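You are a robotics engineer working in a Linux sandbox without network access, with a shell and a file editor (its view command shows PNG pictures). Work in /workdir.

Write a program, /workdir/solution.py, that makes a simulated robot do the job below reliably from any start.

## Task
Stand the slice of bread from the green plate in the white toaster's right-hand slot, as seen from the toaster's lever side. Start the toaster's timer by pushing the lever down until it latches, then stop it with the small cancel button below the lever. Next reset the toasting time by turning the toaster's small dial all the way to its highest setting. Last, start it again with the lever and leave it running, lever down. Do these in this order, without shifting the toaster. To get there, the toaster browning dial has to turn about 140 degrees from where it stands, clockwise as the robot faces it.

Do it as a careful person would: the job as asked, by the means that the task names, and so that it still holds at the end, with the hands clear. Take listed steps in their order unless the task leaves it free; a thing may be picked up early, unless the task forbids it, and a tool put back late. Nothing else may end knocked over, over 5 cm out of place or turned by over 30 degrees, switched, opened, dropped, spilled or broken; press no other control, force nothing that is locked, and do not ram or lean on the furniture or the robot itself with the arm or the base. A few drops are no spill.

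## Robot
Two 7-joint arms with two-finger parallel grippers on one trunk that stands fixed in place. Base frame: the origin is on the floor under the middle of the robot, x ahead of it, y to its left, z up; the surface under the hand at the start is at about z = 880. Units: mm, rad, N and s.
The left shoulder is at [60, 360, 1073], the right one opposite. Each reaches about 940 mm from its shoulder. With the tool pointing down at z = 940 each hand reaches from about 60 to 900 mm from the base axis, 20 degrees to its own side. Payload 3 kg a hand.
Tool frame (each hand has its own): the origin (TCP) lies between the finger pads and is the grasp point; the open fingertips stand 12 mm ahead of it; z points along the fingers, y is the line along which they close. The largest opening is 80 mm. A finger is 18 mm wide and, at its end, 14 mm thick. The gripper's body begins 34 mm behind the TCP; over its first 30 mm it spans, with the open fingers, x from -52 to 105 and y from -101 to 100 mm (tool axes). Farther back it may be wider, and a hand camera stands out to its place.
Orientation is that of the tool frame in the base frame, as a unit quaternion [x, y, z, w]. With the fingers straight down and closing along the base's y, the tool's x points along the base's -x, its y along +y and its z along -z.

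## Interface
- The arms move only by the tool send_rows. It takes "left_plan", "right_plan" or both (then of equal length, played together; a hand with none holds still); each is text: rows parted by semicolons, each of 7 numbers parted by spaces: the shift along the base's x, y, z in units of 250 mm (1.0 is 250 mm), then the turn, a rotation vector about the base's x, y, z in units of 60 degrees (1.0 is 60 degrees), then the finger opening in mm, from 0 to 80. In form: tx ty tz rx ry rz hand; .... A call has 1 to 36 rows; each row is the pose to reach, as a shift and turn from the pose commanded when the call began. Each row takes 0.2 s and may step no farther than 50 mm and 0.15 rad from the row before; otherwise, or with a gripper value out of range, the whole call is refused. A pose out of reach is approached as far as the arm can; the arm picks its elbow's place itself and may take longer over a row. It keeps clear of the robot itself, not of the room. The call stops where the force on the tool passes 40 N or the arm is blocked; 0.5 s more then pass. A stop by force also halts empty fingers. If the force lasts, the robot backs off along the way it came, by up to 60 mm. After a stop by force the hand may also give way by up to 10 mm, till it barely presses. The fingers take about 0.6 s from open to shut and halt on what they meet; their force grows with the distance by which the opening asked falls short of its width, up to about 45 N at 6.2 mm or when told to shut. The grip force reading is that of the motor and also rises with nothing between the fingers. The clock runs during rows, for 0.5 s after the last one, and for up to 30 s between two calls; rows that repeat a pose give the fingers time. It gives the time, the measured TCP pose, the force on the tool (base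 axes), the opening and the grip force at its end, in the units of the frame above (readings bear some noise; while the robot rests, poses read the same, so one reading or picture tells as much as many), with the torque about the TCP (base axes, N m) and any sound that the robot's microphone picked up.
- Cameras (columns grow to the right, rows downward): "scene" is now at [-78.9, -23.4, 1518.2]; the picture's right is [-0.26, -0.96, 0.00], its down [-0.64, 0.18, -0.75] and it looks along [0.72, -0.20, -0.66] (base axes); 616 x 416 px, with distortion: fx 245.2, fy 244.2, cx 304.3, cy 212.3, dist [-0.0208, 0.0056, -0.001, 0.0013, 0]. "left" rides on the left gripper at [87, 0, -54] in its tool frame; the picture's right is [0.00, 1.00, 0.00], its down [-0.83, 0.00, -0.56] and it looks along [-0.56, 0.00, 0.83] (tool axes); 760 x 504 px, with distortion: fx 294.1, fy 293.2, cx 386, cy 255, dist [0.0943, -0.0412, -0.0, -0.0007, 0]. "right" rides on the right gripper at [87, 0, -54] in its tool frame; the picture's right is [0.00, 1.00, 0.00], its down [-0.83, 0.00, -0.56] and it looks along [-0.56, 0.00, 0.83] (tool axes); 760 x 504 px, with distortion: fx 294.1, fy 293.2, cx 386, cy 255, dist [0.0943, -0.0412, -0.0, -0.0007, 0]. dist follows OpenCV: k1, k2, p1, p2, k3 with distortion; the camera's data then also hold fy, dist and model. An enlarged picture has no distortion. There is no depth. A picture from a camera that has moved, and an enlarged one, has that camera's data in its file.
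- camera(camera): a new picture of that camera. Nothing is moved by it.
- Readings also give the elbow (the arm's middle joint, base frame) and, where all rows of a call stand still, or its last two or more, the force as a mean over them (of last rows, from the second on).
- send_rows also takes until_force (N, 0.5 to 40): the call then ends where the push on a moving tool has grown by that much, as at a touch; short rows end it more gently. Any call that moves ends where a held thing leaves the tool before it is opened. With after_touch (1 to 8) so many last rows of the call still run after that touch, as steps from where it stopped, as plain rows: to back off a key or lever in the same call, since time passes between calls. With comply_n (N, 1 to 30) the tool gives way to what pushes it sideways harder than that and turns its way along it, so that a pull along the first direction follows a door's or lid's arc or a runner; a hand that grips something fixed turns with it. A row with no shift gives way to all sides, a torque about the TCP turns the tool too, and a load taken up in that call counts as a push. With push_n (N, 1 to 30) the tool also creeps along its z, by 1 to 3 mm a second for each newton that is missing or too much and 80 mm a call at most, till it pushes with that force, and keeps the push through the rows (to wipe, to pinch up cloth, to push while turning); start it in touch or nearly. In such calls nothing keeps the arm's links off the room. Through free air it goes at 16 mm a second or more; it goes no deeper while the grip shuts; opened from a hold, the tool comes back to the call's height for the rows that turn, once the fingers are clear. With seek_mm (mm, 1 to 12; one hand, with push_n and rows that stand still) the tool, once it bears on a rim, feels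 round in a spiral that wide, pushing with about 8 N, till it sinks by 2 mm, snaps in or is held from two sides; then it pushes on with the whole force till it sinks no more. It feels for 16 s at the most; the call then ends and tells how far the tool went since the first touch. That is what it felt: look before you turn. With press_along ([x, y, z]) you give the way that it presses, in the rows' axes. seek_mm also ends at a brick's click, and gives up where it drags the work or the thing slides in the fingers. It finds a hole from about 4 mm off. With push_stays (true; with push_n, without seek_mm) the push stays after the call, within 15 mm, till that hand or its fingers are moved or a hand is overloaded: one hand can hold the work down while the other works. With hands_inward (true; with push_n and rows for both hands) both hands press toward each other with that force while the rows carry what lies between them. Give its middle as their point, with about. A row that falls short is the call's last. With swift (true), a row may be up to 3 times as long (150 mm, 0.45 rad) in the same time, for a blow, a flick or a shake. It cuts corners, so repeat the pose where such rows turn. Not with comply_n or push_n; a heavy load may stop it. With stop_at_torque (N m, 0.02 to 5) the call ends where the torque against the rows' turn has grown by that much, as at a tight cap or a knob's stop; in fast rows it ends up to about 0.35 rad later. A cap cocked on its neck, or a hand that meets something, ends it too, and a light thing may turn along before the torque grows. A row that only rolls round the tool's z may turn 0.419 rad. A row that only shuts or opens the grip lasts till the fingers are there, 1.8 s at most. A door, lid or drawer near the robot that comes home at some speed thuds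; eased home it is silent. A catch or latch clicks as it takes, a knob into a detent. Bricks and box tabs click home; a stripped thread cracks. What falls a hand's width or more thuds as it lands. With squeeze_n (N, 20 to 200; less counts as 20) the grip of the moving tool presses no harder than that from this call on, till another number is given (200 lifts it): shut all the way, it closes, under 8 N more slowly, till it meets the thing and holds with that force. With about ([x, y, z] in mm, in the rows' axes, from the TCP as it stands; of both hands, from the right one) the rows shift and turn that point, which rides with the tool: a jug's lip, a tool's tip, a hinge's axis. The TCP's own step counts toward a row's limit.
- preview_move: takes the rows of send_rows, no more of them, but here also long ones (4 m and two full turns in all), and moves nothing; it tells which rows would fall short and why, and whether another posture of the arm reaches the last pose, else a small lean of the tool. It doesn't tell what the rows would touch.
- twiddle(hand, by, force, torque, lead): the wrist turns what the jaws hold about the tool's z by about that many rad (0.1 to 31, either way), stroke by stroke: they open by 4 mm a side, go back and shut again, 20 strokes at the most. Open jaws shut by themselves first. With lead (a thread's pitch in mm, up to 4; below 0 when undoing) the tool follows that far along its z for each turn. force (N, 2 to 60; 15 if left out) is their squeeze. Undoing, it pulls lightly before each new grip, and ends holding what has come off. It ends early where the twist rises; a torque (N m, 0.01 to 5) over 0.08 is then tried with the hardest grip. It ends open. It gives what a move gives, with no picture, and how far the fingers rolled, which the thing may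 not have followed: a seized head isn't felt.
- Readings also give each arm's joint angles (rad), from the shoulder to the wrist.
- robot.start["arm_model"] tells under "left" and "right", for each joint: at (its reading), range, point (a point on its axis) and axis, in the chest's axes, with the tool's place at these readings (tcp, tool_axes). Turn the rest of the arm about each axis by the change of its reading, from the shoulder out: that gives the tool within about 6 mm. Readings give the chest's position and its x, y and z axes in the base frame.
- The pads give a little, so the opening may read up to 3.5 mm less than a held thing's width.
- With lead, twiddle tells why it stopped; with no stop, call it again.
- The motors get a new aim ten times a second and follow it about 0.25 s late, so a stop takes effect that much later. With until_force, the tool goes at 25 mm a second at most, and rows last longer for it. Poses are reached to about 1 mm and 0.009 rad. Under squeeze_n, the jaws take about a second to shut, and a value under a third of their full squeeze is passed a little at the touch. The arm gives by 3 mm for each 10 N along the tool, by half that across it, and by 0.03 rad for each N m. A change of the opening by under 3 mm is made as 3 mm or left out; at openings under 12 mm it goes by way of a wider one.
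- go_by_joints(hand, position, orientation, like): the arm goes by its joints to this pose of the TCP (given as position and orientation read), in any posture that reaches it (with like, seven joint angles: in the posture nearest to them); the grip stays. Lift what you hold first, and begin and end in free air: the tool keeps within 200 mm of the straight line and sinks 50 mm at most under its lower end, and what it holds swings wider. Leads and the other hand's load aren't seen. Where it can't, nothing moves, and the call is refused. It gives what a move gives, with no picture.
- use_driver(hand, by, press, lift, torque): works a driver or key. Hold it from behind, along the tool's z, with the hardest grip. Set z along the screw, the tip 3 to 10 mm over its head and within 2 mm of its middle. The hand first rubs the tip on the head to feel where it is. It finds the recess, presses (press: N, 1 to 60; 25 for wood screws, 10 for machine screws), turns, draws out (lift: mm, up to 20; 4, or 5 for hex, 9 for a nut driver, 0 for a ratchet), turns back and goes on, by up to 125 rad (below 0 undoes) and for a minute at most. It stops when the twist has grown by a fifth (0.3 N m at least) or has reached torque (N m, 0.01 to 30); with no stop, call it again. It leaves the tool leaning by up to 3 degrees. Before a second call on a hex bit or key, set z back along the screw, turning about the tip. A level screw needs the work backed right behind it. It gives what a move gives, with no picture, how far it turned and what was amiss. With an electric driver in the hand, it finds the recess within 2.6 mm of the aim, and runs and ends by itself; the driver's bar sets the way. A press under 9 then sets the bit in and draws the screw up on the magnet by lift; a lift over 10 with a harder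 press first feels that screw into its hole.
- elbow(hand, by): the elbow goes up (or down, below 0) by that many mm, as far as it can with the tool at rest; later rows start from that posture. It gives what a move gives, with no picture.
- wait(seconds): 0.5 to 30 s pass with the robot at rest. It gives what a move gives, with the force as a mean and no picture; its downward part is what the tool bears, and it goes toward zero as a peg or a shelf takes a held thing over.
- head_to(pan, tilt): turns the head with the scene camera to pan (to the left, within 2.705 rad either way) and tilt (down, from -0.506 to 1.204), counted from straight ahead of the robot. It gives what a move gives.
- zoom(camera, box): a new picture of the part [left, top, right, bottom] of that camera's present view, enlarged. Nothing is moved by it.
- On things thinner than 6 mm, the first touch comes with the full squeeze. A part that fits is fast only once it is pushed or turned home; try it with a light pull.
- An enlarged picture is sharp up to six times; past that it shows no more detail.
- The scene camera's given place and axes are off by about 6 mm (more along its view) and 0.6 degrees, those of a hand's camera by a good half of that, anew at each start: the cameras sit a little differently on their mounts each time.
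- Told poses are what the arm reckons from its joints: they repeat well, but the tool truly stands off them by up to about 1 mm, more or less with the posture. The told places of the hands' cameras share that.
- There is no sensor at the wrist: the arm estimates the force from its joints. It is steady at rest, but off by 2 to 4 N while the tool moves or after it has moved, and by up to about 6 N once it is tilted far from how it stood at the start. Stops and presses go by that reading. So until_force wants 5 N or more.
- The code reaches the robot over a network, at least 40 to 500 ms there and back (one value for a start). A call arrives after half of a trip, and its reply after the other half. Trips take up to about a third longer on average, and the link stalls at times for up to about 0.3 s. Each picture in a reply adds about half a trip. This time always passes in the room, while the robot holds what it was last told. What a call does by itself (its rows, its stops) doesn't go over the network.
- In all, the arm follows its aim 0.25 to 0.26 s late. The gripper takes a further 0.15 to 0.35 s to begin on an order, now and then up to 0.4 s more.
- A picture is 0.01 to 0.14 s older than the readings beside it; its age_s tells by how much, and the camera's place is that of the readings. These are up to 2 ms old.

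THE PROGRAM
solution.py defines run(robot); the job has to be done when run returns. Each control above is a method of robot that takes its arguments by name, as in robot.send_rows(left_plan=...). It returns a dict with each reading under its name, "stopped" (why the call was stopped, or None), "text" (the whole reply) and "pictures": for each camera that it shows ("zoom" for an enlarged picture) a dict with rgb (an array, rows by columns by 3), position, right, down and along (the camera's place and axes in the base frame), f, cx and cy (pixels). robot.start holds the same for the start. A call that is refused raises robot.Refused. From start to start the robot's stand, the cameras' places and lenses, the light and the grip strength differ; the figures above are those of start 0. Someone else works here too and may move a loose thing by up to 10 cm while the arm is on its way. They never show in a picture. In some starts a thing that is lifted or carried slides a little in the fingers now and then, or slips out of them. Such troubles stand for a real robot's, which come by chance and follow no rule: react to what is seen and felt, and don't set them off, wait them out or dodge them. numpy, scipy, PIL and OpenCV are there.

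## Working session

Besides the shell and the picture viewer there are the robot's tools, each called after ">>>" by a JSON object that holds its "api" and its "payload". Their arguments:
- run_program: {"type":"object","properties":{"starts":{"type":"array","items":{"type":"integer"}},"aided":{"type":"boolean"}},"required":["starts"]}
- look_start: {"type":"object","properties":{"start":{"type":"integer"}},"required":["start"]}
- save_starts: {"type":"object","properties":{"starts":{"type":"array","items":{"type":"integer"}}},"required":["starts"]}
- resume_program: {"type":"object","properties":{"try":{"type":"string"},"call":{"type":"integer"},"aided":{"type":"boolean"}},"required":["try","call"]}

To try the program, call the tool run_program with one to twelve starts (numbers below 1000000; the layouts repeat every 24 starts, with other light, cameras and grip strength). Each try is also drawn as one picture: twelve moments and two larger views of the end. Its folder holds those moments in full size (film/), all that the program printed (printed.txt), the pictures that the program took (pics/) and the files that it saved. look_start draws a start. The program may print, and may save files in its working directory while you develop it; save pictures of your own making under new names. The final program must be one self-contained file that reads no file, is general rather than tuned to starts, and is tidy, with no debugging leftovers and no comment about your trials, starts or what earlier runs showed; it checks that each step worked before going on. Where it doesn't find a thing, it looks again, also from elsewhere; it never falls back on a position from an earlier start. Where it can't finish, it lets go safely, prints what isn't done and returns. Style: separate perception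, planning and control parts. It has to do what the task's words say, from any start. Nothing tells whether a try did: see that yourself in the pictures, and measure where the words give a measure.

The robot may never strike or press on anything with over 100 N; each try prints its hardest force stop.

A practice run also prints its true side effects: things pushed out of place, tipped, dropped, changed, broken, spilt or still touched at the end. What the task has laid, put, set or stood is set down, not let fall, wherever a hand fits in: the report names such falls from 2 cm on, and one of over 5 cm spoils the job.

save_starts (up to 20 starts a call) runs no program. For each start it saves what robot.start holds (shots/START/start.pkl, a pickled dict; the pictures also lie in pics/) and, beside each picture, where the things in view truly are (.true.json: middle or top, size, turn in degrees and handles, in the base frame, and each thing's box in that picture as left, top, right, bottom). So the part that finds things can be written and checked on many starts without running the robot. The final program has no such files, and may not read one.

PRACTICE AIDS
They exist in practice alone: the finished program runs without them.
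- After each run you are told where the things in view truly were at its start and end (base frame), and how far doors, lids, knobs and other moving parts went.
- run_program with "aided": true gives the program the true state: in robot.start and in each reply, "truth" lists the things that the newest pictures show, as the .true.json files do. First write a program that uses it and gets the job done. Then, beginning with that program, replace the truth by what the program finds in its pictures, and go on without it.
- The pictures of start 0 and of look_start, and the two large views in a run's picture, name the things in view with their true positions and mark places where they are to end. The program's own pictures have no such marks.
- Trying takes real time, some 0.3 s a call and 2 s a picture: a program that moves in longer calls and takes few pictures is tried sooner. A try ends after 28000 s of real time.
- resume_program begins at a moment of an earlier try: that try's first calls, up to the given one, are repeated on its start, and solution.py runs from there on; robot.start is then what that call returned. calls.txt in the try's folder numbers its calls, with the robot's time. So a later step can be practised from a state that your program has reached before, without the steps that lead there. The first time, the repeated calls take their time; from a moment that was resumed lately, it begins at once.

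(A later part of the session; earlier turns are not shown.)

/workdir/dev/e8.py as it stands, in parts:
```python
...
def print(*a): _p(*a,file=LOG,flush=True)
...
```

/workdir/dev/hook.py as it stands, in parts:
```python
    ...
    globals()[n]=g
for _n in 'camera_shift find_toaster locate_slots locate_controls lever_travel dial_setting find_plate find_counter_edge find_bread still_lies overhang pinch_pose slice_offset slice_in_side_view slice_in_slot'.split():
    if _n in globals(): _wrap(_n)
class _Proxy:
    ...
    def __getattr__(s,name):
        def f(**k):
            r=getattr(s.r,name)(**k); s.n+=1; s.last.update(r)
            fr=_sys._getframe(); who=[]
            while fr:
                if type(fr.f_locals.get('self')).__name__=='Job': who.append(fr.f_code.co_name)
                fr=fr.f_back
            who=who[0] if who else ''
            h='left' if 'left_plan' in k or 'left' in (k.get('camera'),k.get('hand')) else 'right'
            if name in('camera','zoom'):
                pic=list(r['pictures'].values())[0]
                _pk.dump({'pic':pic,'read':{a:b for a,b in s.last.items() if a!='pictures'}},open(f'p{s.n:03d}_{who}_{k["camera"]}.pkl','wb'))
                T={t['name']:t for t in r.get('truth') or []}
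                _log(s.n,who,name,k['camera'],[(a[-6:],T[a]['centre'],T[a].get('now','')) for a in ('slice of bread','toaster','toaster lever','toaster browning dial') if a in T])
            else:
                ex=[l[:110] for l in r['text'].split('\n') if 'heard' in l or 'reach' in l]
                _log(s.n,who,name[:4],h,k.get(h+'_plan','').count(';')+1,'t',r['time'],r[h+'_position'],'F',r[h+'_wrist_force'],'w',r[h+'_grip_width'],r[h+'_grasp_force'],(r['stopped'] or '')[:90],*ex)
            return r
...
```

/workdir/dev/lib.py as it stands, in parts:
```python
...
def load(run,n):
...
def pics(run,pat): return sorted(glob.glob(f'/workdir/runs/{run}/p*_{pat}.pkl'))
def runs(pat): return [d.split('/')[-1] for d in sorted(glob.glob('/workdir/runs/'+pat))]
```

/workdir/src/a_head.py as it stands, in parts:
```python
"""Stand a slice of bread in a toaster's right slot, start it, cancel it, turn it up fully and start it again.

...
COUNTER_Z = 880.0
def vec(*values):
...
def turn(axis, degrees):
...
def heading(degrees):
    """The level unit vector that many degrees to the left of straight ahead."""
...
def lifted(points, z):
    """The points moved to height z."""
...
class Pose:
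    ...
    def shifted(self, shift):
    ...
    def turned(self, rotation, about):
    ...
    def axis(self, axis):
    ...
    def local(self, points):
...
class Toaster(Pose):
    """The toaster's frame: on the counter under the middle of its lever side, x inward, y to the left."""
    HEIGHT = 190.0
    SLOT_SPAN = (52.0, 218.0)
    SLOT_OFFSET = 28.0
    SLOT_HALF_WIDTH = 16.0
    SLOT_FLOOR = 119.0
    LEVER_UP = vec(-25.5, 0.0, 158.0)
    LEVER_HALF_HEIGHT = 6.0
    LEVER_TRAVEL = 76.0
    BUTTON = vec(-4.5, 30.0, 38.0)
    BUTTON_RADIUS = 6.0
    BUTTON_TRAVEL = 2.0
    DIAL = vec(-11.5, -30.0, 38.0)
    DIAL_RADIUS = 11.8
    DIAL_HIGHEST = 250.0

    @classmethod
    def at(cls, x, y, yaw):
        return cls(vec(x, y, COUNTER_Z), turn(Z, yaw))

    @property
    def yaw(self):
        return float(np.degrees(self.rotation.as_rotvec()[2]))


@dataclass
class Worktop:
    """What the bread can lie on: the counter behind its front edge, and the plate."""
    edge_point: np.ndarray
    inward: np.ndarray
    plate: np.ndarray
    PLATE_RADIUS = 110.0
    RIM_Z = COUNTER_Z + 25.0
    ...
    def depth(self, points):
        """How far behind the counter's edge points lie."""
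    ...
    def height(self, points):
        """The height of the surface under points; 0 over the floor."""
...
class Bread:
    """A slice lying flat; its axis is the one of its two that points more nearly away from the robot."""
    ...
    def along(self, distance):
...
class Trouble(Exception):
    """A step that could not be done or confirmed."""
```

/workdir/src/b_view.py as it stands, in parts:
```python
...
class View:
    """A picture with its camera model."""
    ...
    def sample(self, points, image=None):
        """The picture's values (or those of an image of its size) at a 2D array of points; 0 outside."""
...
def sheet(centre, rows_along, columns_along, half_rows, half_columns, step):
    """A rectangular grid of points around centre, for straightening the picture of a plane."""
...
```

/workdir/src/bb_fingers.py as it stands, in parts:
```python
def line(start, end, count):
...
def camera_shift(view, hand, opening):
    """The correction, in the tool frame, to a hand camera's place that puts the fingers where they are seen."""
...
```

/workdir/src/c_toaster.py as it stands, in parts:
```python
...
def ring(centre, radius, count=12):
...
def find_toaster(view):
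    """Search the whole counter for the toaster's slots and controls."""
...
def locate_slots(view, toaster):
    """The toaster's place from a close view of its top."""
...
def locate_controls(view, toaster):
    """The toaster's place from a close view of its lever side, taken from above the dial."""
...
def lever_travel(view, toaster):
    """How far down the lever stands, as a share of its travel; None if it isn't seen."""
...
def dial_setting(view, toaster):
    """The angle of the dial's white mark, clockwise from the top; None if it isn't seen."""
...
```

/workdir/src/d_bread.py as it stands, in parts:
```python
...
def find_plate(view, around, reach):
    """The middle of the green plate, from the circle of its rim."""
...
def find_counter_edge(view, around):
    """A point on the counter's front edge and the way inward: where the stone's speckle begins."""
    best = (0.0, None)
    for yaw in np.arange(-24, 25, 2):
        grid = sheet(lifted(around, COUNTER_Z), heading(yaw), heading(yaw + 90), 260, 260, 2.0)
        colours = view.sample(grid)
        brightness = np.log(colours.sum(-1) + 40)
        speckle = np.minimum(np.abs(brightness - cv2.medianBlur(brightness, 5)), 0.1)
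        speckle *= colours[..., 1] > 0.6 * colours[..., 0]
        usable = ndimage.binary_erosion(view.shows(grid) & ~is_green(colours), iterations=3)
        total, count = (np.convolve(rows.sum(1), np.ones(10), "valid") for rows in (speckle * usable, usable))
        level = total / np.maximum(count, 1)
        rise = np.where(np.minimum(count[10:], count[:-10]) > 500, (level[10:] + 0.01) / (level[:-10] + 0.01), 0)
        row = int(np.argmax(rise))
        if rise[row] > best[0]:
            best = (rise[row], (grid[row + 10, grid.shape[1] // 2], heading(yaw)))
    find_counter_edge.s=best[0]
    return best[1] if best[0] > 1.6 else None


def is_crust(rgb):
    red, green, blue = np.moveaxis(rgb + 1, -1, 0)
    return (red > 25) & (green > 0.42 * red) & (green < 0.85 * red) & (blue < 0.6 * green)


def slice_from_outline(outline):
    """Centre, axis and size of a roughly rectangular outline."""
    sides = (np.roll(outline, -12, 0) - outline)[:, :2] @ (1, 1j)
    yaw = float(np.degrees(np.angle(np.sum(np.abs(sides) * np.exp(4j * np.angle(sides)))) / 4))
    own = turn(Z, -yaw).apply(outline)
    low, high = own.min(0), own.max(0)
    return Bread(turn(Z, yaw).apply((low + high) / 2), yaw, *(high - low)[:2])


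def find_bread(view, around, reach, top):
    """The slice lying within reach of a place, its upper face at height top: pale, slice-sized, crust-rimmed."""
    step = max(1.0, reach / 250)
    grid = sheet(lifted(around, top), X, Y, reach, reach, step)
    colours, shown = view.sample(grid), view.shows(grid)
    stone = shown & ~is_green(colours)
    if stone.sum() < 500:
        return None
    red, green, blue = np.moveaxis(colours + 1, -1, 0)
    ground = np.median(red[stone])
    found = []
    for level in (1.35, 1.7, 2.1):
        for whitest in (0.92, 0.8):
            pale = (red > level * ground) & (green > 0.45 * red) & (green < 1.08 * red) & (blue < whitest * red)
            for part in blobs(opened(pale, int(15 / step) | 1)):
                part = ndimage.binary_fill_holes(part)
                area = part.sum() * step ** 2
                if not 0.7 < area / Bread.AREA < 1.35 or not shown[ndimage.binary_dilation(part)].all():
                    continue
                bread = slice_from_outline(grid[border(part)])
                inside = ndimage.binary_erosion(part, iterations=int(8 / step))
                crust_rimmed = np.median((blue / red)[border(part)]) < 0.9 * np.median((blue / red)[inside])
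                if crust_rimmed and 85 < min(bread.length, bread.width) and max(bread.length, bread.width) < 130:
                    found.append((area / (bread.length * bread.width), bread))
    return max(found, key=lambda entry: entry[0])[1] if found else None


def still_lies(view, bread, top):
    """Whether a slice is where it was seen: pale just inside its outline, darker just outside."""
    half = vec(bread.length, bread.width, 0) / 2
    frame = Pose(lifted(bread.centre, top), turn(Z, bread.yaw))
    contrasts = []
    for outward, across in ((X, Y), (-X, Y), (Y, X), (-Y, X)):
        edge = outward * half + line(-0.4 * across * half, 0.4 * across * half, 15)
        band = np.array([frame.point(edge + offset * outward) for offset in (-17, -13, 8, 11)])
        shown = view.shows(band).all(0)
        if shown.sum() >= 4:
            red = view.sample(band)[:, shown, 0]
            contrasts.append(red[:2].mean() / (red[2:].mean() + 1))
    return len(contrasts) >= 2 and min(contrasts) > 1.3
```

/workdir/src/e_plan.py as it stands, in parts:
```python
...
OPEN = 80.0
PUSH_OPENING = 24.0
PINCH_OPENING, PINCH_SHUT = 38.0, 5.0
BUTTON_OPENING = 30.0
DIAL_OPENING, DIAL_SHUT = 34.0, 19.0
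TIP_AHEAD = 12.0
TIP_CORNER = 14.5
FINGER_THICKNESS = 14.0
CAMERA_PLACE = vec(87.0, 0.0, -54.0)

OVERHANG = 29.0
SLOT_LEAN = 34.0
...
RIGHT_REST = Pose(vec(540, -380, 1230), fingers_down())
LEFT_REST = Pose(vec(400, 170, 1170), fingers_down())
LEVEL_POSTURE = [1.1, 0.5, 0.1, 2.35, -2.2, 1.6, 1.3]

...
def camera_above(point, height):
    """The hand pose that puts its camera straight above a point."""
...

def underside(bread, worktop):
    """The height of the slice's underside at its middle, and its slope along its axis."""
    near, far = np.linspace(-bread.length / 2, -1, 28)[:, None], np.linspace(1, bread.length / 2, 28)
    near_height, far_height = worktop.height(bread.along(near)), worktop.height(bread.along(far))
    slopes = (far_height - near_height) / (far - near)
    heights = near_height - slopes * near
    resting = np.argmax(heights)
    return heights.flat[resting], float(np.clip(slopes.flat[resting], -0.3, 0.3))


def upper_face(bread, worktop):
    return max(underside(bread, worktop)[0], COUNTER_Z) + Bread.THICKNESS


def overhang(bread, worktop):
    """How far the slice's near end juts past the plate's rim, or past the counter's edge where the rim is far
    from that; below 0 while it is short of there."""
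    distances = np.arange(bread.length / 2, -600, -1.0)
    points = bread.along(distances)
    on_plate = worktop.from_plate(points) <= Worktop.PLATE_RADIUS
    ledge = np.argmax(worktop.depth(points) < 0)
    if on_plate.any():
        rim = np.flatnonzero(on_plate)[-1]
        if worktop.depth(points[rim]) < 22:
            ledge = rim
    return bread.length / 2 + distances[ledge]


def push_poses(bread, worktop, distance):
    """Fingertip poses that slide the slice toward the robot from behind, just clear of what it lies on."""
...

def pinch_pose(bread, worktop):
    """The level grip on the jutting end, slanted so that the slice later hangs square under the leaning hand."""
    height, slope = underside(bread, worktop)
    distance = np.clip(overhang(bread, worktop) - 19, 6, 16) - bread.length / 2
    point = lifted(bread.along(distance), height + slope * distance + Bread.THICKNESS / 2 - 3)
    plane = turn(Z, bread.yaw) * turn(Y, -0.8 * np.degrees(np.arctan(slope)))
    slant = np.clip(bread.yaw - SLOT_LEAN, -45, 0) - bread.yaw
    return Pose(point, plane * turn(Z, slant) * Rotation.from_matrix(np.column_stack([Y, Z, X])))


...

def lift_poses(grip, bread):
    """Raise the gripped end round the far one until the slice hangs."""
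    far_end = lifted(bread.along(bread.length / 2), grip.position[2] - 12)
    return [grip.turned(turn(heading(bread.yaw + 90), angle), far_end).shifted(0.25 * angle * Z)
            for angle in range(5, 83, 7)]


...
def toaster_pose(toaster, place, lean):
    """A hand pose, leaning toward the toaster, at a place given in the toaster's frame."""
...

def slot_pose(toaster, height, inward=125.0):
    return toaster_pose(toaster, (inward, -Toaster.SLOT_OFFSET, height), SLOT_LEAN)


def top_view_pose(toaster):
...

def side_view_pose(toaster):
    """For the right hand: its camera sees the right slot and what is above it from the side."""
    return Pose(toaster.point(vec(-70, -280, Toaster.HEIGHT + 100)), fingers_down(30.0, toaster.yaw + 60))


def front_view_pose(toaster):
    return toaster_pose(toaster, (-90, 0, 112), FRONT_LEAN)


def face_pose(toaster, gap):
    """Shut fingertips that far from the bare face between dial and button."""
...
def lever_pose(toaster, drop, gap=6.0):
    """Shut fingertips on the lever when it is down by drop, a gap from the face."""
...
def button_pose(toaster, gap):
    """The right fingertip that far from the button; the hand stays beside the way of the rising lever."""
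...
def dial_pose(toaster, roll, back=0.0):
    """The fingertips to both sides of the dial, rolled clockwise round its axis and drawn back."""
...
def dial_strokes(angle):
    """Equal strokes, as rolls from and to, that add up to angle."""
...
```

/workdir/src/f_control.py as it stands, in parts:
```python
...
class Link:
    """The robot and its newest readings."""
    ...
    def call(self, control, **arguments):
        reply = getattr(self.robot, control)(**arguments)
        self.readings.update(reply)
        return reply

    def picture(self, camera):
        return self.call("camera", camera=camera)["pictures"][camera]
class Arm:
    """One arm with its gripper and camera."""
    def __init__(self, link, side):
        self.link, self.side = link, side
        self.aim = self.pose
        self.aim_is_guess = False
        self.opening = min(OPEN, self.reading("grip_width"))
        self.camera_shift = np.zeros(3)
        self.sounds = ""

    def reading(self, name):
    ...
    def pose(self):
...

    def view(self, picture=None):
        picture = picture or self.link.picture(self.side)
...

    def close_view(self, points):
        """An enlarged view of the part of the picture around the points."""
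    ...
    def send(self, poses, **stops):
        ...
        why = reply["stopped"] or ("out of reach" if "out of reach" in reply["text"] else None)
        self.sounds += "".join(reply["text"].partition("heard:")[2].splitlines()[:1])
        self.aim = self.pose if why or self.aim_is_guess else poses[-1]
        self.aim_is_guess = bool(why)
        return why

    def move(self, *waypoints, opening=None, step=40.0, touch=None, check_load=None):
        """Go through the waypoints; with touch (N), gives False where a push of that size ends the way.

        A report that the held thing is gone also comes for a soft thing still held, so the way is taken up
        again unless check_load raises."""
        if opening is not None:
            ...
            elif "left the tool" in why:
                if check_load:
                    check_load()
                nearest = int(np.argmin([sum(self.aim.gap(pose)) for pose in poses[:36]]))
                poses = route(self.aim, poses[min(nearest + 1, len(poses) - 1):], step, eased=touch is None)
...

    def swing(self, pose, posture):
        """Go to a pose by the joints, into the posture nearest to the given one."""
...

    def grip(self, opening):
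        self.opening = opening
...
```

```bash
cd /workdir && python - <<'E'
s=open('src/d_bread.py').read()
s=s.replace("    find_counter_edge.s=best[0]\n    return best[1] if best[0] > 1.6","    return best[1] if best[0] > 1.8")
i=s.index('def is_crust'); j=s.index('def slice_from_outline')
s=s[:i]+s[j:]
s=s.replace('''def find_bread(view, around, reach, top):
    """The slice lying within reach of a place, its upper face at height top: pale, slice-sized, crust-rimmed."""
    step = max(1.0, reach / 250)
    grid = sheet(lifted(around, top), X, Y, reach, reach, step)
''','''def find_bread(view, plane, reach):
    """The slice whose upper face lies in a plane, within reach of its origin: pale, slice-sized, crust-rimmed."""
    step = max(1.0, reach / 250)
    grid = sheet(plane.position, plane.axis(X), plane.axis(Y), reach, reach, step)
''')
s=s.replace('''def still_lies(view, bread, top):''','''def still_lies(view, bread, face):''')
s=s.replace('''    frame = Pose(lifted(bread.centre, top), turn(Z, bread.yaw))
''','').replace("frame.point(edge","face.point(edge")
s+='''def crust_offset(view, start, end, across):
    """How far along across, from the line between two points, a slice is seen edge-on; None if none is."""
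    offsets = np.arange(-40, 40.1, 0.5)
    colours = view.sample(line(start, end, 25)[:, None] + offsets[:, None] * across)
    red, green, blue = np.moveaxis(colours + 1, -1, 0)
    crust = (green > 0.42 * red) & (green < 0.85 * red) & (blue < 0.6 * green) & (red > 20)
    profile = np.median(crust * (red - blue), axis=0)
    inside = ndimage.uniform_filter1d(profile, 23)
    beside = np.maximum(np.roll(inside, 30), np.roll(inside, -30))
    best = np.argmax(np.where(np.abs(offsets) <= 25, inside - beside, -np.inf))
    return offsets[best] if inside[best] > 1.5 * beside[best] + 10 else None


def hanging_offset(view, hand, upper, lower):
    """How far to the hand's left the held slice hangs, between two depths under the grip."""
    near_edge = hand.position - 50 * np.cross(hand.axis(Y), Z)
    return crust_offset(view, near_edge - upper * Z, near_edge - lower * Z, hand.axis(Y))


def stands_in_right_slot(view, toaster):
    """Whether a slice's edge runs along the right slot, above the toaster's top."""
    start, end = (toaster.point(vec(inward, -Toaster.SLOT_OFFSET, Toaster.HEIGHT + 35)) for inward in (95, 160))
    return crust_offset(view, start, end, toaster.axis(Y)) is not None


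'''
open('src/d_bread.py','w').write(s)

s=open('src/a_head.py').read()
s=s.replace('''    """A step that could not be done or confirmed."""
''','''    """A step that could not be done or confirmed."""


class BreadLost(Trouble):
    """The slice is not where it should be; it has to be looked for again."""
''')
open('src/a_head.py','w').write(s)

s=open('src/e_plan.py').read()
i=s.index('def underside'); j=s.index('def overhang')
s=s[:i]+'''def upper_face(bread, worktop):
    """The plane of the slice's upper face, as it bridges the highest points under its two halves."""
    near, far = np.linspace(-bread.length / 2, -1, 28)[:, None], np.linspace(1, bread.length / 2, 28)
    near_height, far_height = worktop.height(bread.along(near)), worktop.height(bread.along(far))
    slopes = (far_height - near_height) / (far - near)
    heights = near_height - slopes * near
    resting = np.argmax(heights)
    sagging_tilt = 0.8 * np.clip(np.degrees(np.arctan(slopes.flat[resting])), -17, 17)
    return Pose(lifted(bread.centre, max(heights.flat[resting], COUNTER_Z) + Bread.THICKNESS),
                turn(Z, bread.yaw) * turn(Y, -sagging_tilt))


'''+s[j:]
i=s.index('def pinch_pose'); j=s.index('def lift_poses')
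s=s[:i]+'''def pinch_depth(bread, worktop):
    """How far in from the slice's end the grip can go with the fingertips clear of the ledge."""
    return float(np.clip(overhang(bread, worktop) - TIP_AHEAD - 7, 7, 16))


def pinch_pose(bread, worktop):
    """The level grip on the jutting end, slanted so that the slice later hangs square under the leaning hand."""
    face = upper_face(bread, worktop)
    point = face.point(vec(pinch_depth(bread, worktop) - bread.length / 2, 0, -Bread.THICKNESS / 2))
    slant = np.clip(bread.yaw - SLOT_LEAN, -45, 0) - bread.yaw
    return Pose(point, face.rotation * turn(Z, slant) * LEVEL)


def standby_pose(point, worktop):
    """Where the level hand waits, out in front of the counter's edge, across from a point."""
    place = point - worktop.inward * (worktop.depth(point) + 100)
    return Pose(lifted(place, COUNTER_Z + 45), turn(Z, -20) * LEVEL)


'''+s[j:]
s=s.replace('''    """Raise the gripped end round the far one until the slice hangs."""
    far_end = lifted(bread.along(bread.length / 2), grip.position[2] - 12)
    return [grip.turned(turn(heading(bread.yaw + 90), angle), far_end).shifted(0.25 * angle * Z)
            for angle in range(5, 83, 7)]
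''','''    """Raise the gripped end round the far one until the slice hangs."""
    far_end = lifted(bread.along(bread.length / 2), grip.position[2] - 12)
    return [grip.turned(turn(heading(bread.yaw + 90), angle), far_end).shifted(0.25 * angle * Z)
            for angle in range(0, 85, 7)]
''')
s=s.replace("LEVEL_POSTURE =","LEVEL = Rotation.from_matrix(np.column_stack([Y, Z, X]))\nLEVEL_POSTURE =")
s=s.replace("vec(400, 170, 1170)","vec(390, 250, 1190)").replace("OVERHANG = 29.0","OVERHANG = 31.0\nPINCH_STRETCH = 5.0")
s=s.replace("PINCH_OPENING, PINCH_SHUT = 38.0, 5.0","PINCH_OPENING, PINCH_SHUT = 38.0, 5.0\nRELEASE_OPENING = 60.0").replace("CAMERA_PLACE = vec(87.0, 0.0, -54.0)","CAMERA_PLACE = vec(87.0, 0.0, -54.0)")
i=s.index('def side_view_pose'); j=s.index('def front_view_pose')
s=s[:i]+s[j:]
s=s.replace('''def slot_pose(toaster, height, inward=125.0):
    return toaster_pose(toaster, (inward, -Toaster.SLOT_OFFSET, height), SLOT_LEAN)
''','''def slot_pose(toaster, height, inward=125.0, left=0.0):
    """The hand in line with the right slot, at a height over the counter."""
    return toaster_pose(toaster, (inward, left - Toaster.SLOT_OFFSET, height), SLOT_LEAN)
''')
open('src/e_plan.py','w').write(s)

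s=open('src/f_control.py').read()
s=s.replace('''        reply = getattr(self.robot, control)(**arguments)
''','''        try:
            reply = getattr(self.robot, control)(**arguments)
        except self.robot.Refused as refusal:
            raise Trouble(f"{control} was refused: {refusal}") from refusal
''')
s=s.replace('''        self.sounds = ""
''','').replace('''        self.sounds += "".join(reply["text"].partition("heard:")[2].splitlines()[:1])
''','')
s=s.replace('''    def view(self, picture=None):''','''    @property
    def pinches(self):
        """Whether something soft is between the nearly shut fingers."""
        return abs(self.opening - PINCH_SHUT) < 1 and self.reading("grasp_force") > 0.7

    def calibrate(self, picture):
        shift = camera_shift(View(picture), self.pose, self.reading("grip_width"))
        if shift is not None:
            self.camera_shift = shift
        return shift is not None

    def view(self, picture=None):''')
s=s.replace('''touch=None, check_load=None):''','''touch=None):''').replace('''        A report that the held thing is gone also comes for a soft thing still held, so the way is taken up
        again unless check_load raises."""''','''        The robot may report a soft thing as gone while it is still held, so that stop doesn't end the way;
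        the grip force tells afterwards."""''').replace('''                if check_load:
                    check_load()
''','')
s=s.replace('''    def grip(self, opening):''','''    def back_out(self, distance):
        self.move(self.aim.shifted(-distance * self.aim.axis(Z)))

    def grip(self, opening):''')
open('src/f_control.py','w').write(s)
E
cat > src/g_job.py <<'E'
# ======================================================================================================
# The job
# ======================================================================================================

class Job:
    """The steps of the task, each with its check."""

    def __init__(self, robot):
        self.link = Link(robot)
        self.left, self.right = Arm(self.link, "left"), Arm(self.link, "right")
        self.start_view = View(robot.start["pictures"]["scene"])
        self.toaster = self.front_seen = self.plate = self.worktop = self.bread = None
        self.lift = []

    # ---- finding things ----

    def rest(self):
        self.right.move(RIGHT_REST, opening=OPEN)
        self.left.move(self.left.aim.shifted(max(0.0, 1100 - self.left.aim.position[2]) * Z), LEFT_REST,
                       opening=OPEN)

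    def overviews(self):
        """Views of the counter: the first one, then with the arms aside and the head turned, then from the hands."""
        yield self.start_view
        self.rest()
        for pan in (0.0, -0.45, 0.45):
            self.link.call("head_to", pan=pan, tilt=0.72)
            yield View(self.link.picture("scene"))
        yield self.left.view()
        yield self.right.view()

    def survey(self):
        pictures = self.link.robot.start["pictures"]
        for arm in (self.left, self.right):
            if not arm.calibrate(pictures[arm.side]):
                self.rest()
                arm.calibrate(self.link.picture(arm.side))
        self.right.move(RIGHT_REST, opening=OPEN)
        for view in self.overviews():
            if self.plate is None:
                self.plate = find_plate(view, vec(600, 0, 0), 500)
            if self.toaster is None and (guess := find_toaster(view)):
                self.left.move(top_view_pose(guess), opening=OPEN)
                self.toaster = locate_slots(self.left.view(), guess)
                self.left.move(LEFT_REST)
            if self.toaster is not None and self.plate is not None:
                return
        raise Trouble(f"the {'green plate' if self.toaster else 'toaster'} isn't to be seen")

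    def find_slice(self):
        """Look down with the right hand for the slice, the plate and the counter's edge."""
        self.rest()
        at_rim = self.plate - (Worktop.PLATE_RADIUS - 15) * X
        before_toaster = lifted(self.toaster.point(vec(-190, -40, 0)), Worktop.RIM_Z)
        edge = self.bread = None
        for place in (at_rim, at_rim - 70 * X, (at_rim + before_toaster) / 2, before_toaster, at_rim + 110 * X):
            self.right.move(camera_above(place, 280))
            view = self.right.view()
            self.follow_plate(view)
            edge = edge or find_counter_edge(view, place)
            self.bread = self.bread or find_bread(view, Pose(lifted(place + 60 * X, 898), turn(Z, 0)), 300)
            if edge and self.bread:
                self.worktop = Worktop(*edge, self.plate)
                return
        raise Trouble("the slice isn't to be seen on the plate or the counter" if edge
                      else "the counter's edge isn't to be seen")

    def follow_plate(self, view):
        plate = find_plate(view, self.plate, 240)
        if plate is not None:
            self.plate = plate

    def measure_slice(self, expected):
        """Measure the slice from straight above its near end."""
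        self.right.move(camera_above(lifted(expected.along(-expected.length / 2), Worktop.RIM_Z), 250), opening=OPEN)
        view = self.right.view()
        self.follow_plate(view)
        self.worktop.plate = self.plate
        for _ in range(2):
            expected = find_bread(view, upper_face(expected, self.worktop), 200)
            if expected is None:
                raise BreadLost("the slice isn't where it was expected")
        self.bread = expected

    def slice_unmoved(self):
        return still_lies(self.right.view(), self.bread, upper_face(self.bread, self.worktop))

    # ---- the slice ----

    def load_slice(self):
        for attempts_left in range(4, -1, -1):
            try:
                self.find_slice()
                self.slide_to_ledge()
                self.insert(self.pick_up())
                return
            except BreadLost:
                if not attempts_left:
                    raise
                self.let_go()

    def slide_to_ledge(self):
        """A slice this thin and soft is taken by its faces: slide it until one end juts out."""
        standby = standby_pose(self.bread.centre, self.worktop)
        self.right.move(RIGHT_REST)
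        self.left.swing(standby.shifted(vec(30, 30, 125)), LEVEL_POSTURE)
        self.left.move(standby, opening=PINCH_OPENING)
        expected = self.bread
        for _ in range(8):
            self.measure_slice(expected)
            missing = OVERHANG - overhang(self.bread, self.worktop)
            if missing < 3.5:
                return
            distance = min(missing - 2 * (missing > 20), 100)
            expected = replace(self.bread, centre=self.bread.along(-distance)) if self.push(distance) else self.bread
        raise BreadLost("the slice doesn't slide to the edge")

    def push(self, distance):
        poses = push_poses(self.bread, self.worktop, distance)
        self.right.move(poses[0].shifted(70 * Z), opening=PUSH_OPENING)
        if not self.slice_unmoved():
            return False
        self.right.move(poses[0].shifted(20 * Z))
        pushed = self.right.move(*poses, step=4.5, touch=8)
        end = self.right.aim
        self.right.move(end.shifted(vec(5, 0, 2)), end.shifted(vec(8, 0, 70)))
        return pushed

    def pick_up(self):
        """Pinch the jutting end and lift; gives how far the slice hangs under the grip."""
        grip = pinch_pose(self.bread, self.worktop)
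        self.left.move(grip.shifted(-45 * grip.axis(Z)))
        if not self.slice_unmoved():
            raise BreadLost("the slice has moved")
        self.left.move(grip, step=5, touch=7)
        self.right.move(RIGHT_REST)
        self.left.grip(PINCH_SHUT)
        self.check_pinch()
        self.lift = lift_poses(self.left.aim, self.bread)
        self.left.move(*self.lift, step=25)
        self.check_pinch()
        self.lift.append(Pose(lifted(self.lift[-1].position, COUNTER_Z + 240), slot_pose(self.toaster, 0).rotation))
        self.left.move(self.lift[-1], step=25)
        self.check_pinch()
        return self.bread.length - pinch_depth(self.bread, self.worktop) + PINCH_STRETCH

    def check_pinch(self):
        if not self.left.pinches:
            raise BreadLost("the slice isn't between the fingers")

    def insert(self, hang):
        clear = Toaster.HEIGHT + hang + 18
        self.left.move(slot_pose(self.toaster, clear, -30, Toaster.SLOT_OFFSET), step=25)
        self.toaster = locate_slots(self.left.view(), self.toaster) or self.toaster
        self.check_pinch()
        for _ in range(3):
            self.left.move(slot_pose(self.toaster, clear), step=20)
            offset = self.steady_offset()
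            entered = slot_pose(self.toaster, Toaster.HEIGHT + hang - 20, left=-offset)
            self.left.move(slot_pose(self.toaster, clear, left=-offset), entered, step=10)
            self.left.move(slot_pose(self.toaster, Toaster.SLOT_FLOOR + hang), step=10)
            offset = hanging_offset(self.left.view(), self.left.pose, 10, 28)
            self.check_pinch()
            if offset is not None and abs(offset) < 9:
                break
        else:
            self.left.move(slot_pose(self.toaster, clear), step=20)
            raise Trouble("the slice doesn't go into the slot")
        self.left.grip(RELEASE_OPENING)
        self.left.move(slot_pose(self.toaster, Toaster.HEIGHT + 85))
        for inward in (30, 0):
            self.left.move(slot_pose(self.toaster, Toaster.HEIGHT + 125, inward), opening=OPEN)
            if stands_in_right_slot(self.left.view(), self.toaster):
                return
        raise BreadLost("the slice doesn't stand in the right slot")

    def steady_offset(self):
        """How far to the left the slice's lower part hangs, once it has stopped swinging."""
        seen = []
        for _ in range(6):
            offset = hanging_offset(self.left.view(), self.left.pose, 65, 88)
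            self.check_pinch()
            seen += [] if offset is None else [offset]
            if len(seen) > 1 and abs(seen[-1] - seen[-2]) <= 1.5:
                break
        return float(np.clip(np.mean(seen[-2:]), -10, 10)) if seen else 0.0

    def let_go(self):
        """Lay a slice that is still held back where it was taken, and draw both hands out."""
        if self.left.pinches and self.lift:
            self.left.move(self.left.aim.shifted(max(0.0, 1195 - self.left.aim.position[2]) * Z),
                           Pose(lifted(self.lift[-1].position, 1195), self.lift[-1].rotation), step=25)
            self.left.move(*self.lift[::-1], step=25)
        self.left.grip(max(self.left.opening, PINCH_OPENING))
        self.left.back_out(60)
        if self.right.aim.position[2] < 1050:
            self.right.back_out(100)

    # ---- the controls ----

    def find_controls(self):
        """Place the toaster sideways by a close look at its controls, and lengthwise by touching its face."""
        for _ in range(2):
            self.left.move(top_view_pose(self.toaster).shifted(-70 * self.toaster.axis(X)), opening=OPEN)
            self.toaster = locate_slots(self.left.view(), self.toaster) or self.toaster
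            front = front_view_pose(self.toaster)
            self.left.move(front.shifted(150 * Z), front)
            self.front_seen = locate_controls(self.left.view(), self.toaster)
            if self.front_seen:
                break
        else:
            raise Trouble("the toaster's controls aren't to be seen")
        self.toaster = self.toaster.moved(self.toaster.local(self.front_seen.position) * Y)
        self.left.move(face_pose(self.toaster, 50), face_pose(self.toaster, 14), opening=0)
        for attempt in range(4):
            free = self.left.move(face_pose(self.toaster, -12), step=1, touch=5)
            error = self.toaster.local(self.left.pose.position)[0] + TIP_CORNER
            self.toaster = self.toaster.moved(error * X)
            self.left.move(face_pose(self.toaster, 5))
            if attempt and not free and abs(error) < 1.5:
                self.left.move(face_pose(self.toaster, 50))
                return
        raise Trouble("the toaster's face can't be felt")

    def lever_is(self, wanted):
        """Look at the front; if the toaster has been moved, find it anew."""
        for lower in (0, 12):
            self.left.move(front_view_pose(self.toaster).shifted(-lower * Z), opening=OPEN)
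            view = self.left.view()
            seen = locate_controls(view, self.toaster)
            if seen is None or np.any(np.abs(self.front_seen.local(seen.position)) > (8, 2.5, 1)):
                self.find_controls()
            elif (travel := lever_travel(view, self.toaster)) is not None:
                return travel > 0.85 if wanted == "down" else travel < 0.25
        return False

    def start_toaster(self):
        if self.front_seen is None:
            self.find_controls()
        for gap in (6, 4, 4):
            above = lever_pose(self.toaster, -25, gap)
            self.left.move(lever_pose(self.toaster, -25, 50), above, opening=0)
            self.left.move(lever_pose(self.toaster, Toaster.LEVER_TRAVEL, gap), step=5, touch=20)
            self.left.back_out(20)
            self.left.move(self.left.aim.shifted(-35 * self.toaster.axis(X)))
            if self.lever_is("down"):
                return
        raise Trouble("the lever doesn't latch")

    def cancel(self):
        for beyond in (0.5, 2.0, 3.5):
            self.left.move(button_pose(self.toaster, 45), button_pose(self.toaster, 5), opening=BUTTON_OPENING)
            self.left.move(button_pose(self.toaster, -Toaster.BUTTON_TRAVEL - beyond), step=1, touch=6 + beyond)
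            self.left.move(button_pose(self.toaster, 45))
            if self.lever_is("up"):
                return
        raise Trouble("the cancel button doesn't release the lever")

    def read_dial(self):
        for back in (35, 20, 55):
            self.left.move(dial_pose(self.toaster, 0, back), opening=DIAL_OPENING)
            setting = dial_setting(self.left.close_view(self.toaster.point(ring(Toaster.DIAL, 30))), self.toaster)
            if setting is not None:
                return setting
        raise Trouble("the dial's mark isn't to be seen")

    def turn_dial(self):
        """Turn a little past the highest setting, so that the dial ends against its stop."""
        setting = self.read_dial()
        for _ in range(4):
            strokes = dial_strokes(max(Toaster.DIAL_HIGHEST - setting, 0) + 8)
            self.left.move(dial_pose(self.toaster, strokes[0][0], 18))
            for first, last in strokes:
                self.left.move(dial_pose(self.toaster, first), step=4)
                self.left.grip(DIAL_SHUT)
                self.left.move(*(dial_pose(self.toaster, roll) for roll in np.linspace(first, last, 6)), step=0.3)
                self.left.grip(DIAL_OPENING)
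            self.left.move(dial_pose(self.toaster, strokes[-1][1], 18))
            setting = self.read_dial()
            if setting > Toaster.DIAL_HIGHEST - 5:
                self.left.move(front_view_pose(self.toaster))
                return
        raise Trouble(f"the dial stays at {setting:.0f} of {Toaster.DIAL_HIGHEST:.0f} degrees")

    def stand_clear(self):
        self.left.move(front_view_pose(self.toaster).shifted(150 * Z - 50 * self.toaster.axis(X)))


def run(robot):
    job = Job(robot)
    steps = [("find the toaster and the plate", job.survey),
             ("stand the slice in the right slot", job.load_slice),
             ("start the toaster", job.start_toaster),
             ("stop it with the cancel button", job.cancel),
             ("turn the dial to its highest setting", job.turn_dial),
             ("start it again", job.start_toaster),
             ("take the hand away", job.stand_clear)]
    for index, (_, step) in enumerate(steps):
        try:
            step()
        except Trouble as trouble:
            print(f"Stopped: {trouble}. Not done: {'; '.join(name for name, _ in steps[index:])}.")
            try:
                job.let_go()
            except Trouble as further:
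                print(f"The hands could not be drawn back: {further}.")
            return
    print("Done: the slice is in the right slot and the toaster runs at its highest setting.")
E
python - <<'E'
s=open('/workdir/src/a_head.py').read()
s=s.replace('''    @property
    def yaw(self):''','''    def moved(self, local_shift):
        return Toaster(self.point(local_shift), self.rotation)

    @property
    def yaw(self):''')
open('/workdir/src/a_head.py','w').write(s)
s=open('/workdir/dev/hook.py').read()
s=s.replace("slice_offset slice_in_side_view slice_in_slot","hanging_offset stands_in_right_slot")
s=s.replace("(a[-6:],T[a]['centre'],T[a].get('now','')) for a in ('slice of bread','toaster','toaster lever','toaster browning dial') if a in T","(a[-5:],*T[a]['centre'],T[a].get('now','')) for a in ('slice of bread','toaster') if a in T")
open('/workdir/dev/hook.py','w').write(s)
E
./mk.sh; cd dev; cat > t14.py <<'E'
from lib import *
for run in runs('013*'):
    fs=pics(run,'load_bread_left'); o=[]
    for f in fs[3:]:
        v,r,P,T=load(run,f); t=Toaster.at(667.5,T['toaster']['centre'][1],0)
        o.append((hanging_offset(v,P,65,88),hanging_offset(v,P,10,28),stands_in_right_slot(v,t)))
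    print(run,[(a if a is None else float(a),b if b is None else float(b),c) for a,b,c in o])
E
python t14.py
```

```text
1156 solution.py
013_start11 [(0.5, -3.0, True), (-3.0, -3.5, True), (-2.0, -3.5, True), (None, 0.0, True), (None, -18.0, True)]
013_start12 [(0.5, -0.5, True), (0.5, -0.5, True), (0.5, -0.5, True), (None, 5.0, True), (None, -3.0, True)]
013_start13 [(0.0, -4.0, True), (-1.0, -4.0, True), (-1.0, -4.5, True), (None, 1.5, True), (None, -17.0, True)]
013_start18 [(1.5, -3.0, True), (0.5, -3.0, True), (-0.5, -3.5, True), (None, -1.5, True), (None, -10.5, True)]
```

>>> {"api": "run_program", "payload": {"starts": [14,15,16], "aided": true}}

```text
start 14: the program ran to its end; ended at 141 s after 75 calls; force stops 1, the hardest at 40 N; side effects: none; picture: runs/014_start14/film.png
truly, at the start (base frame, mm): slice of bread middle [516.0, -109.0, 898.0]; toaster lever middle [771.0, 60.0, 1006.0], slid to -0.0 (shut 0.0, open 76.0); toaster cancel button middle [665.0, 90.0, 918.0], slid to -0.0 (shut 0.0, open 2.0); toaster browning dial middle [662.0, 30.0, 918.0], turned to 100.0 degrees (shut 0.0, open 250.0); little oven temperature dial middle [633.0, 269.0, 1072.0], turned to -0.0 degrees (shut 0.0, open 270.0); little oven timer dial middle [633.0, 269.0, 974.0], turned to 0.0 degrees (shut 0.0, open 270.0); milk feeding bottle middle [630.0, -300.0, 939.0], turned -90.0 degrees; yoghurt milk glass middle [675.0, -219.0, 911.0], turned 90.0 degrees; yoghurt maker cover middle [840.0, -210.0, 994.0], turned -90.0 degrees; painted plate middle [515.0, -110.0, 892.0], turned 90.0 degrees; yoghurt maker button middle [741.0, -210.0, 896.0], slid to -0.0 (shut 0.0, open 3.0); lamb cube middle [520.0, -388.0, 902.0],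 turned 110.0 degrees; bay drawer middle [941.0, -164.0, 1332.0], slid to -0.0 (shut 0.0, open 105.0); little oven door middle [647.0, 489.0, 1023.0], turned to -0.0 degrees (shut 0.0, open 88.0); lamb cube middle [480.0, -410.0, 902.0], turned 130.0 degrees; lamb cube middle [520.0, -432.0, 902.0], turned 90.0 degrees
truly, at the end (base frame, mm): slice of bread middle [792.0, 25.0, 1054.0]; toaster lever middle [771.0, 60.0, 1006.0], slid to -0.0 (shut 0.0, open 76.0); toaster cancel button middle [665.0, 90.0, 918.0], slid to -0.0 (shut 0.0, open 2.0); toaster browning dial middle [662.0, 30.0, 918.0], turned to 100.0 degrees (shut 0.0, open 250.0); painted plate middle [515.0, -110.0, 892.0], turned 90.0 degrees; toaster middle [802.0, 60.0, 975.0], turned -90.0 degrees; little oven timer dial middle [633.0, 269.0, 974.0], turned to 0.0 degrees (shut 0.0, open 270.0); little oven temperature dial middle [633.0, 269.0, 1072.0], turned to -0.0 degrees (shut 0.0, open 270.0); yoghurt milk glass middle [675.0, -219.0, 911.0], turned 90.0 degrees; yoghurt maker button middle [741.0, -210.0, 896.0], slid to -0.0 (shut 0.0, open 3.0); milk feeding bottle middle [630.0, -300.0, 939.0], turned -90.0 degrees; lamb cube middle [520.0, -388.0, 902.0], turned 110.0 degrees; lamb cube middle [520.0, -432.0, 902.0], turned 90.0 degrees; lamb cube middle [480.0, -410.0, 902.0], turned 130.0 degrees; painted plate middle [505.0, -410.0, 892.0], turned 90.0 degrees; yoghurt maker cover middle [840.0, -210.0, 994.0], turned -90.0 degrees
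truly, parts that move: toaster lever slides from 0 (shut) to 76 (open) mm: -0 at the start, -0 to 75.6 on the way, -0 at the end; toaster cancel button slides from 0 (shut) to 2 (open) mm: -0 at the start, -0 to 0.7 on the way, -0 at the end; toaster browning dial turns from 0 (shut) to 250 (open) degrees: 100 at the start, 100 to 100 on the way, 100 at the end; little oven temperature dial turns from 0 (shut) to 270 (open) degrees: -0 at the start, -0 to -0 on the way, -0 at the end; little oven timer dial turns from 0 (shut) to 270 (open) degrees: 0 at the start, 0 to 0 on the way, 0 at the end; yoghurt maker button slides from 0 (shut) to 3 (open) mm: -0 at the start, -0 to -0 on the way, -0 at the end; bay drawer slides from 0 (shut) to 105 (open) mm: -0 at the start, -0 to -0 on the way, -0 at the end; little oven door turns from 0 (shut) to 88 (open) degrees: -0 at the start, -0 to -0 on the way, -0 at the end
Stopped: the left arm stopped: stopped in row 3 (left hand): the force on the tool passed its limit at 40 N (the readings are from after the stop); the commanded pose is now the measured one. Not done: turn the dial to its highest setting; start it again; take the hand away.

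start 15: the program ran to its end; ended at 171 s after 108 calls; force stops 0; side effects: none; picture: runs/014_start15/film.png
truly, at the start (base frame, mm): slice of bread middle [516.0, -60.0, 898.0]; toaster lever middle [771.0, 110.0, 1006.0], slid to -0.0 (shut 0.0, open 76.0); toaster cancel button middle [665.0, 140.0, 918.0], slid to -0.0 (shut 0.0, open 2.0); toaster browning dial middle [662.0, 80.0, 918.0], turned to 100.0 degrees (shut 0.0, open 250.0); little oven temperature dial middle [633.0, 319.0, 1072.0], turned to -0.0 degrees (shut 0.0, open 270.0); little oven timer dial middle [633.0, 319.0, 974.0], turned to 0.0 degrees (shut 0.0, open 270.0); little oven door middle [647.0, 539.0, 1023.0], turned to -0.0 degrees (shut 0.0, open 88.0); milk feeding bottle middle [630.0, -250.0, 939.0], turned -90.0 degrees; painted plate middle [515.0, -60.0, 892.0], turned 90.0 degrees; yoghurt milk glass middle [675.0, -169.0, 911.0], turned 90.0 degrees; lamb cube middle [520.0, -338.0, 902.0], turned 110.0 degrees; lamb cube middle [480.0, -360.0, 902.0], turned 130.0 degrees; painted plate middle [505.0, -360.0, 892.0], turned 90.0 degrees; lamb cube middle [520.0, -382.0, 902.0], turned 90.0 degrees; argan oil bottle middle [907.0, 445.0, 1510.0], turned -87.0 degrees; yoghurt maker cover middle [840.0, -160.0, 994.0], turned -90.0 degrees
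truly, at the end (base frame, mm): toaster lever middle [771.0, 110.0, 931.0], slid to 75.4 (shut 0.0, open 76.0); toaster cancel button middle [665.0, 140.0, 918.0], slid to -0.0 (shut 0.0, open 2.0); toaster browning dial middle [662.0, 80.0, 918.0], turned to 250.0 degrees (shut 0.0, open 250.0); little oven timer dial middle [633.0, 319.0, 974.0], turned to 0.0 degrees (shut 0.0, open 270.0); painted plate middle [515.0, -60.0, 892.0], turned 90.0 degrees; toaster middle [802.0, 110.0, 975.0], turned -90.0 degrees; lamb cube middle [520.0, -382.0, 902.0], turned 90.0 degrees; lamb cube middle [520.0, -338.0, 902.0], turned 110.0 degrees; lamb cube middle [480.0, -360.0, 902.0], turned 130.0 degrees; milk feeding bottle middle [630.0, -250.0, 939.0], turned -90.0 degrees; painted plate middle [505.0, -360.0, 892.0], turned 90.0 degrees; painted plate middle [580.0, -580.0, 892.0], turned 90.0 degrees; yoghurt milk glass middle [675.0, -169.0, 911.0], turned 90.0 degrees; mincer crank middle [351.0, -580.0, 938.0], turned to -0.0 degrees (shut 0.0, open 360.0); mastic drawer middle [941.0, -414.0, 1332.0], slid to -0.0 (shut 0.0, open 105.0); churn crank middle [850.0, -641.0, 1131.0], turned to -0.0 degrees (shut 0.0, open 360.0)
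truly, parts that move: toaster lever slides from 0 (shut) to 76 (open) mm: -0 at the start, -0 to 75.7 on the way, 75.4 at the end; toaster cancel button slides from 0 (shut) to 2 (open) mm: -0 at the start, -0 to 1.6 on the way, -0 at the end; toaster browning dial turns from 0 (shut) to 250 (open) degrees: 100 at the start, 100 to 250 on the way, 250 at the end; little oven temperature dial turns from 0 (shut) to 270 (open) degrees: -0 at the start, -0 to -0 on the way, -0 at the end; little oven timer dial turns from 0 (shut) to 270 (open) degrees: 0 at the start, 0 to 0 on the way, 0 at the end; little oven door turns from 0 (shut) to 88 (open) degrees: -0 at the start, -0 to -0 on the way, -0 at the end; mincer crank turns from 0 (shut) to 360 (open) degrees: -0 at the start, -0 to -0 on the way, -0 at the end; saffron drawer slides from 0 (shut) to 105 (open) mm: -0 at the start, -0 to -0 on the way, -0 at the end
Done: the slice is in the right slot and the toaster runs at its highest setting.

start 16: the program ran to its end; ended at 125 s after 79 calls; force stops 1, the hardest at 40 N; side effects: none; picture: runs/014_start16/film.png
truly, at the start (base frame, mm): slice of bread middle [516.0, -110.0, 898.0]; toaster lever middle [771.0, 60.0, 1006.0], slid to -0.0 (shut 0.0, open 76.0); toaster cancel button middle [665.0, 90.0, 918.0], slid to -0.0 (shut 0.0, open 2.0); toaster browning dial middle [662.0, 30.0, 918.0], turned to 100.0 degrees (shut 0.0, open 250.0); little oven temperature dial middle [633.0, 269.0, 1072.0], turned to -0.0 degrees (shut 0.0, open 270.0); little oven timer dial middle [633.0, 269.0, 974.0], turned to 0.0 degrees (shut 0.0, open 270.0); little oven door middle [647.0, 489.0, 1023.0], turned to -0.0 degrees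 (shut 0.0, open 88.0); painted plate middle [515.0, -110.0, 892.0], turned 90.0 degrees; milk feeding bottle middle [630.0, -300.0, 939.0], turned -90.0 degrees; clove drawer middle [941.0, -64.0, 1332.0], slid to -0.0 (shut 0.0, open 105.0); yoghurt milk glass middle [675.0, -219.0, 911.0], turned 90.0 degrees
truly, at the end (base frame, mm): slice of bread middle [787.0, 40.0, 1051.0]; toaster lever middle [771.0, 60.0, 1006.0], slid to -0.0 (shut 0.0, open 76.0); toaster cancel button middle [665.0, 90.0, 918.0], slid to -0.0 (shut 0.0, open 2.0); toaster browning dial middle [662.0, 30.0, 918.0], turned to 100.0 degrees (shut 0.0, open 250.0); painted plate middle [515.0, -110.0, 892.0], turned 90.0 degrees; toaster middle [802.0, 60.0, 975.0], turned -90.0 degrees; little oven timer dial middle [633.0, 269.0, 974.0], turned to 0.0 degrees (shut 0.0, open 270.0); little oven temperature dial middle [633.0, 269.0, 1072.0], turned to -0.0 degrees (shut 0.0, open 270.0); yoghurt milk glass middle [675.0, -219.0, 911.0], turned 90.0 degrees; yoghurt maker button middle [741.0, -210.0, 896.0], slid to -0.0 (shut 0.0, open 3.0); milk feeding bottle middle [630.0, -300.0, 939.0], turned -90.0 degrees; lamb cube middle [520.0, -388.0, 902.0], turned 110.0 degrees; lamb cube middle [520.0, -432.0, 902.0], turned 90.0 degrees; lamb cube middle [480.0, -410.0, 902.0], turned 130.0 degrees; painted plate middle [505.0, -410.0, 892.0], turned 90.0 degrees; yoghurt maker cover middle [840.0, -210.0, 994.0], turned -90.0 degrees
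truly, parts that move: toaster lever slides from 0 (shut) to 76 (open) mm: -0 at the start, -0 to 75.4 on the way, -0 at the end; toaster cancel button slides from 0 (shut) to 2 (open) mm: -0 at the start, -0 to 1.7 on the way, -0 at the end; toaster browning dial turns from 0 (shut) to 250 (open) degrees: 100 at the start, 100 to 100 on the way, 100 at the end; little oven temperature dial turns from 0 (shut) to 270 (open) degrees: -0 at the start, -0 to -0 on the way, -0 at the end; little oven timer dial turns from 0 (shut) to 270 (open) degrees: 0 at the start, 0 to 0 on the way, 0 at the end; little oven door turns from 0 (shut) to 88 (open) degrees: -0 at the start, -0 to -0 on the way, -0 at the end; clove drawer slides from 0 (shut) to 105 (open) mm: -0 at the start, -0 to -0 on the way, -0 at the end; fennel drawer slides from 0 (shut) to 105 (open) mm: -0 at the start, -0 to -0 on the way, -0 at the end
Stopped: the left arm stopped: stopped in row 3 (left hand): the force on the tool passed its limit at 40 N (the readings are from after the stop); the commanded pose is now the measured one. Not done: turn the dial to its highest setting; start it again; take the hand away.
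```

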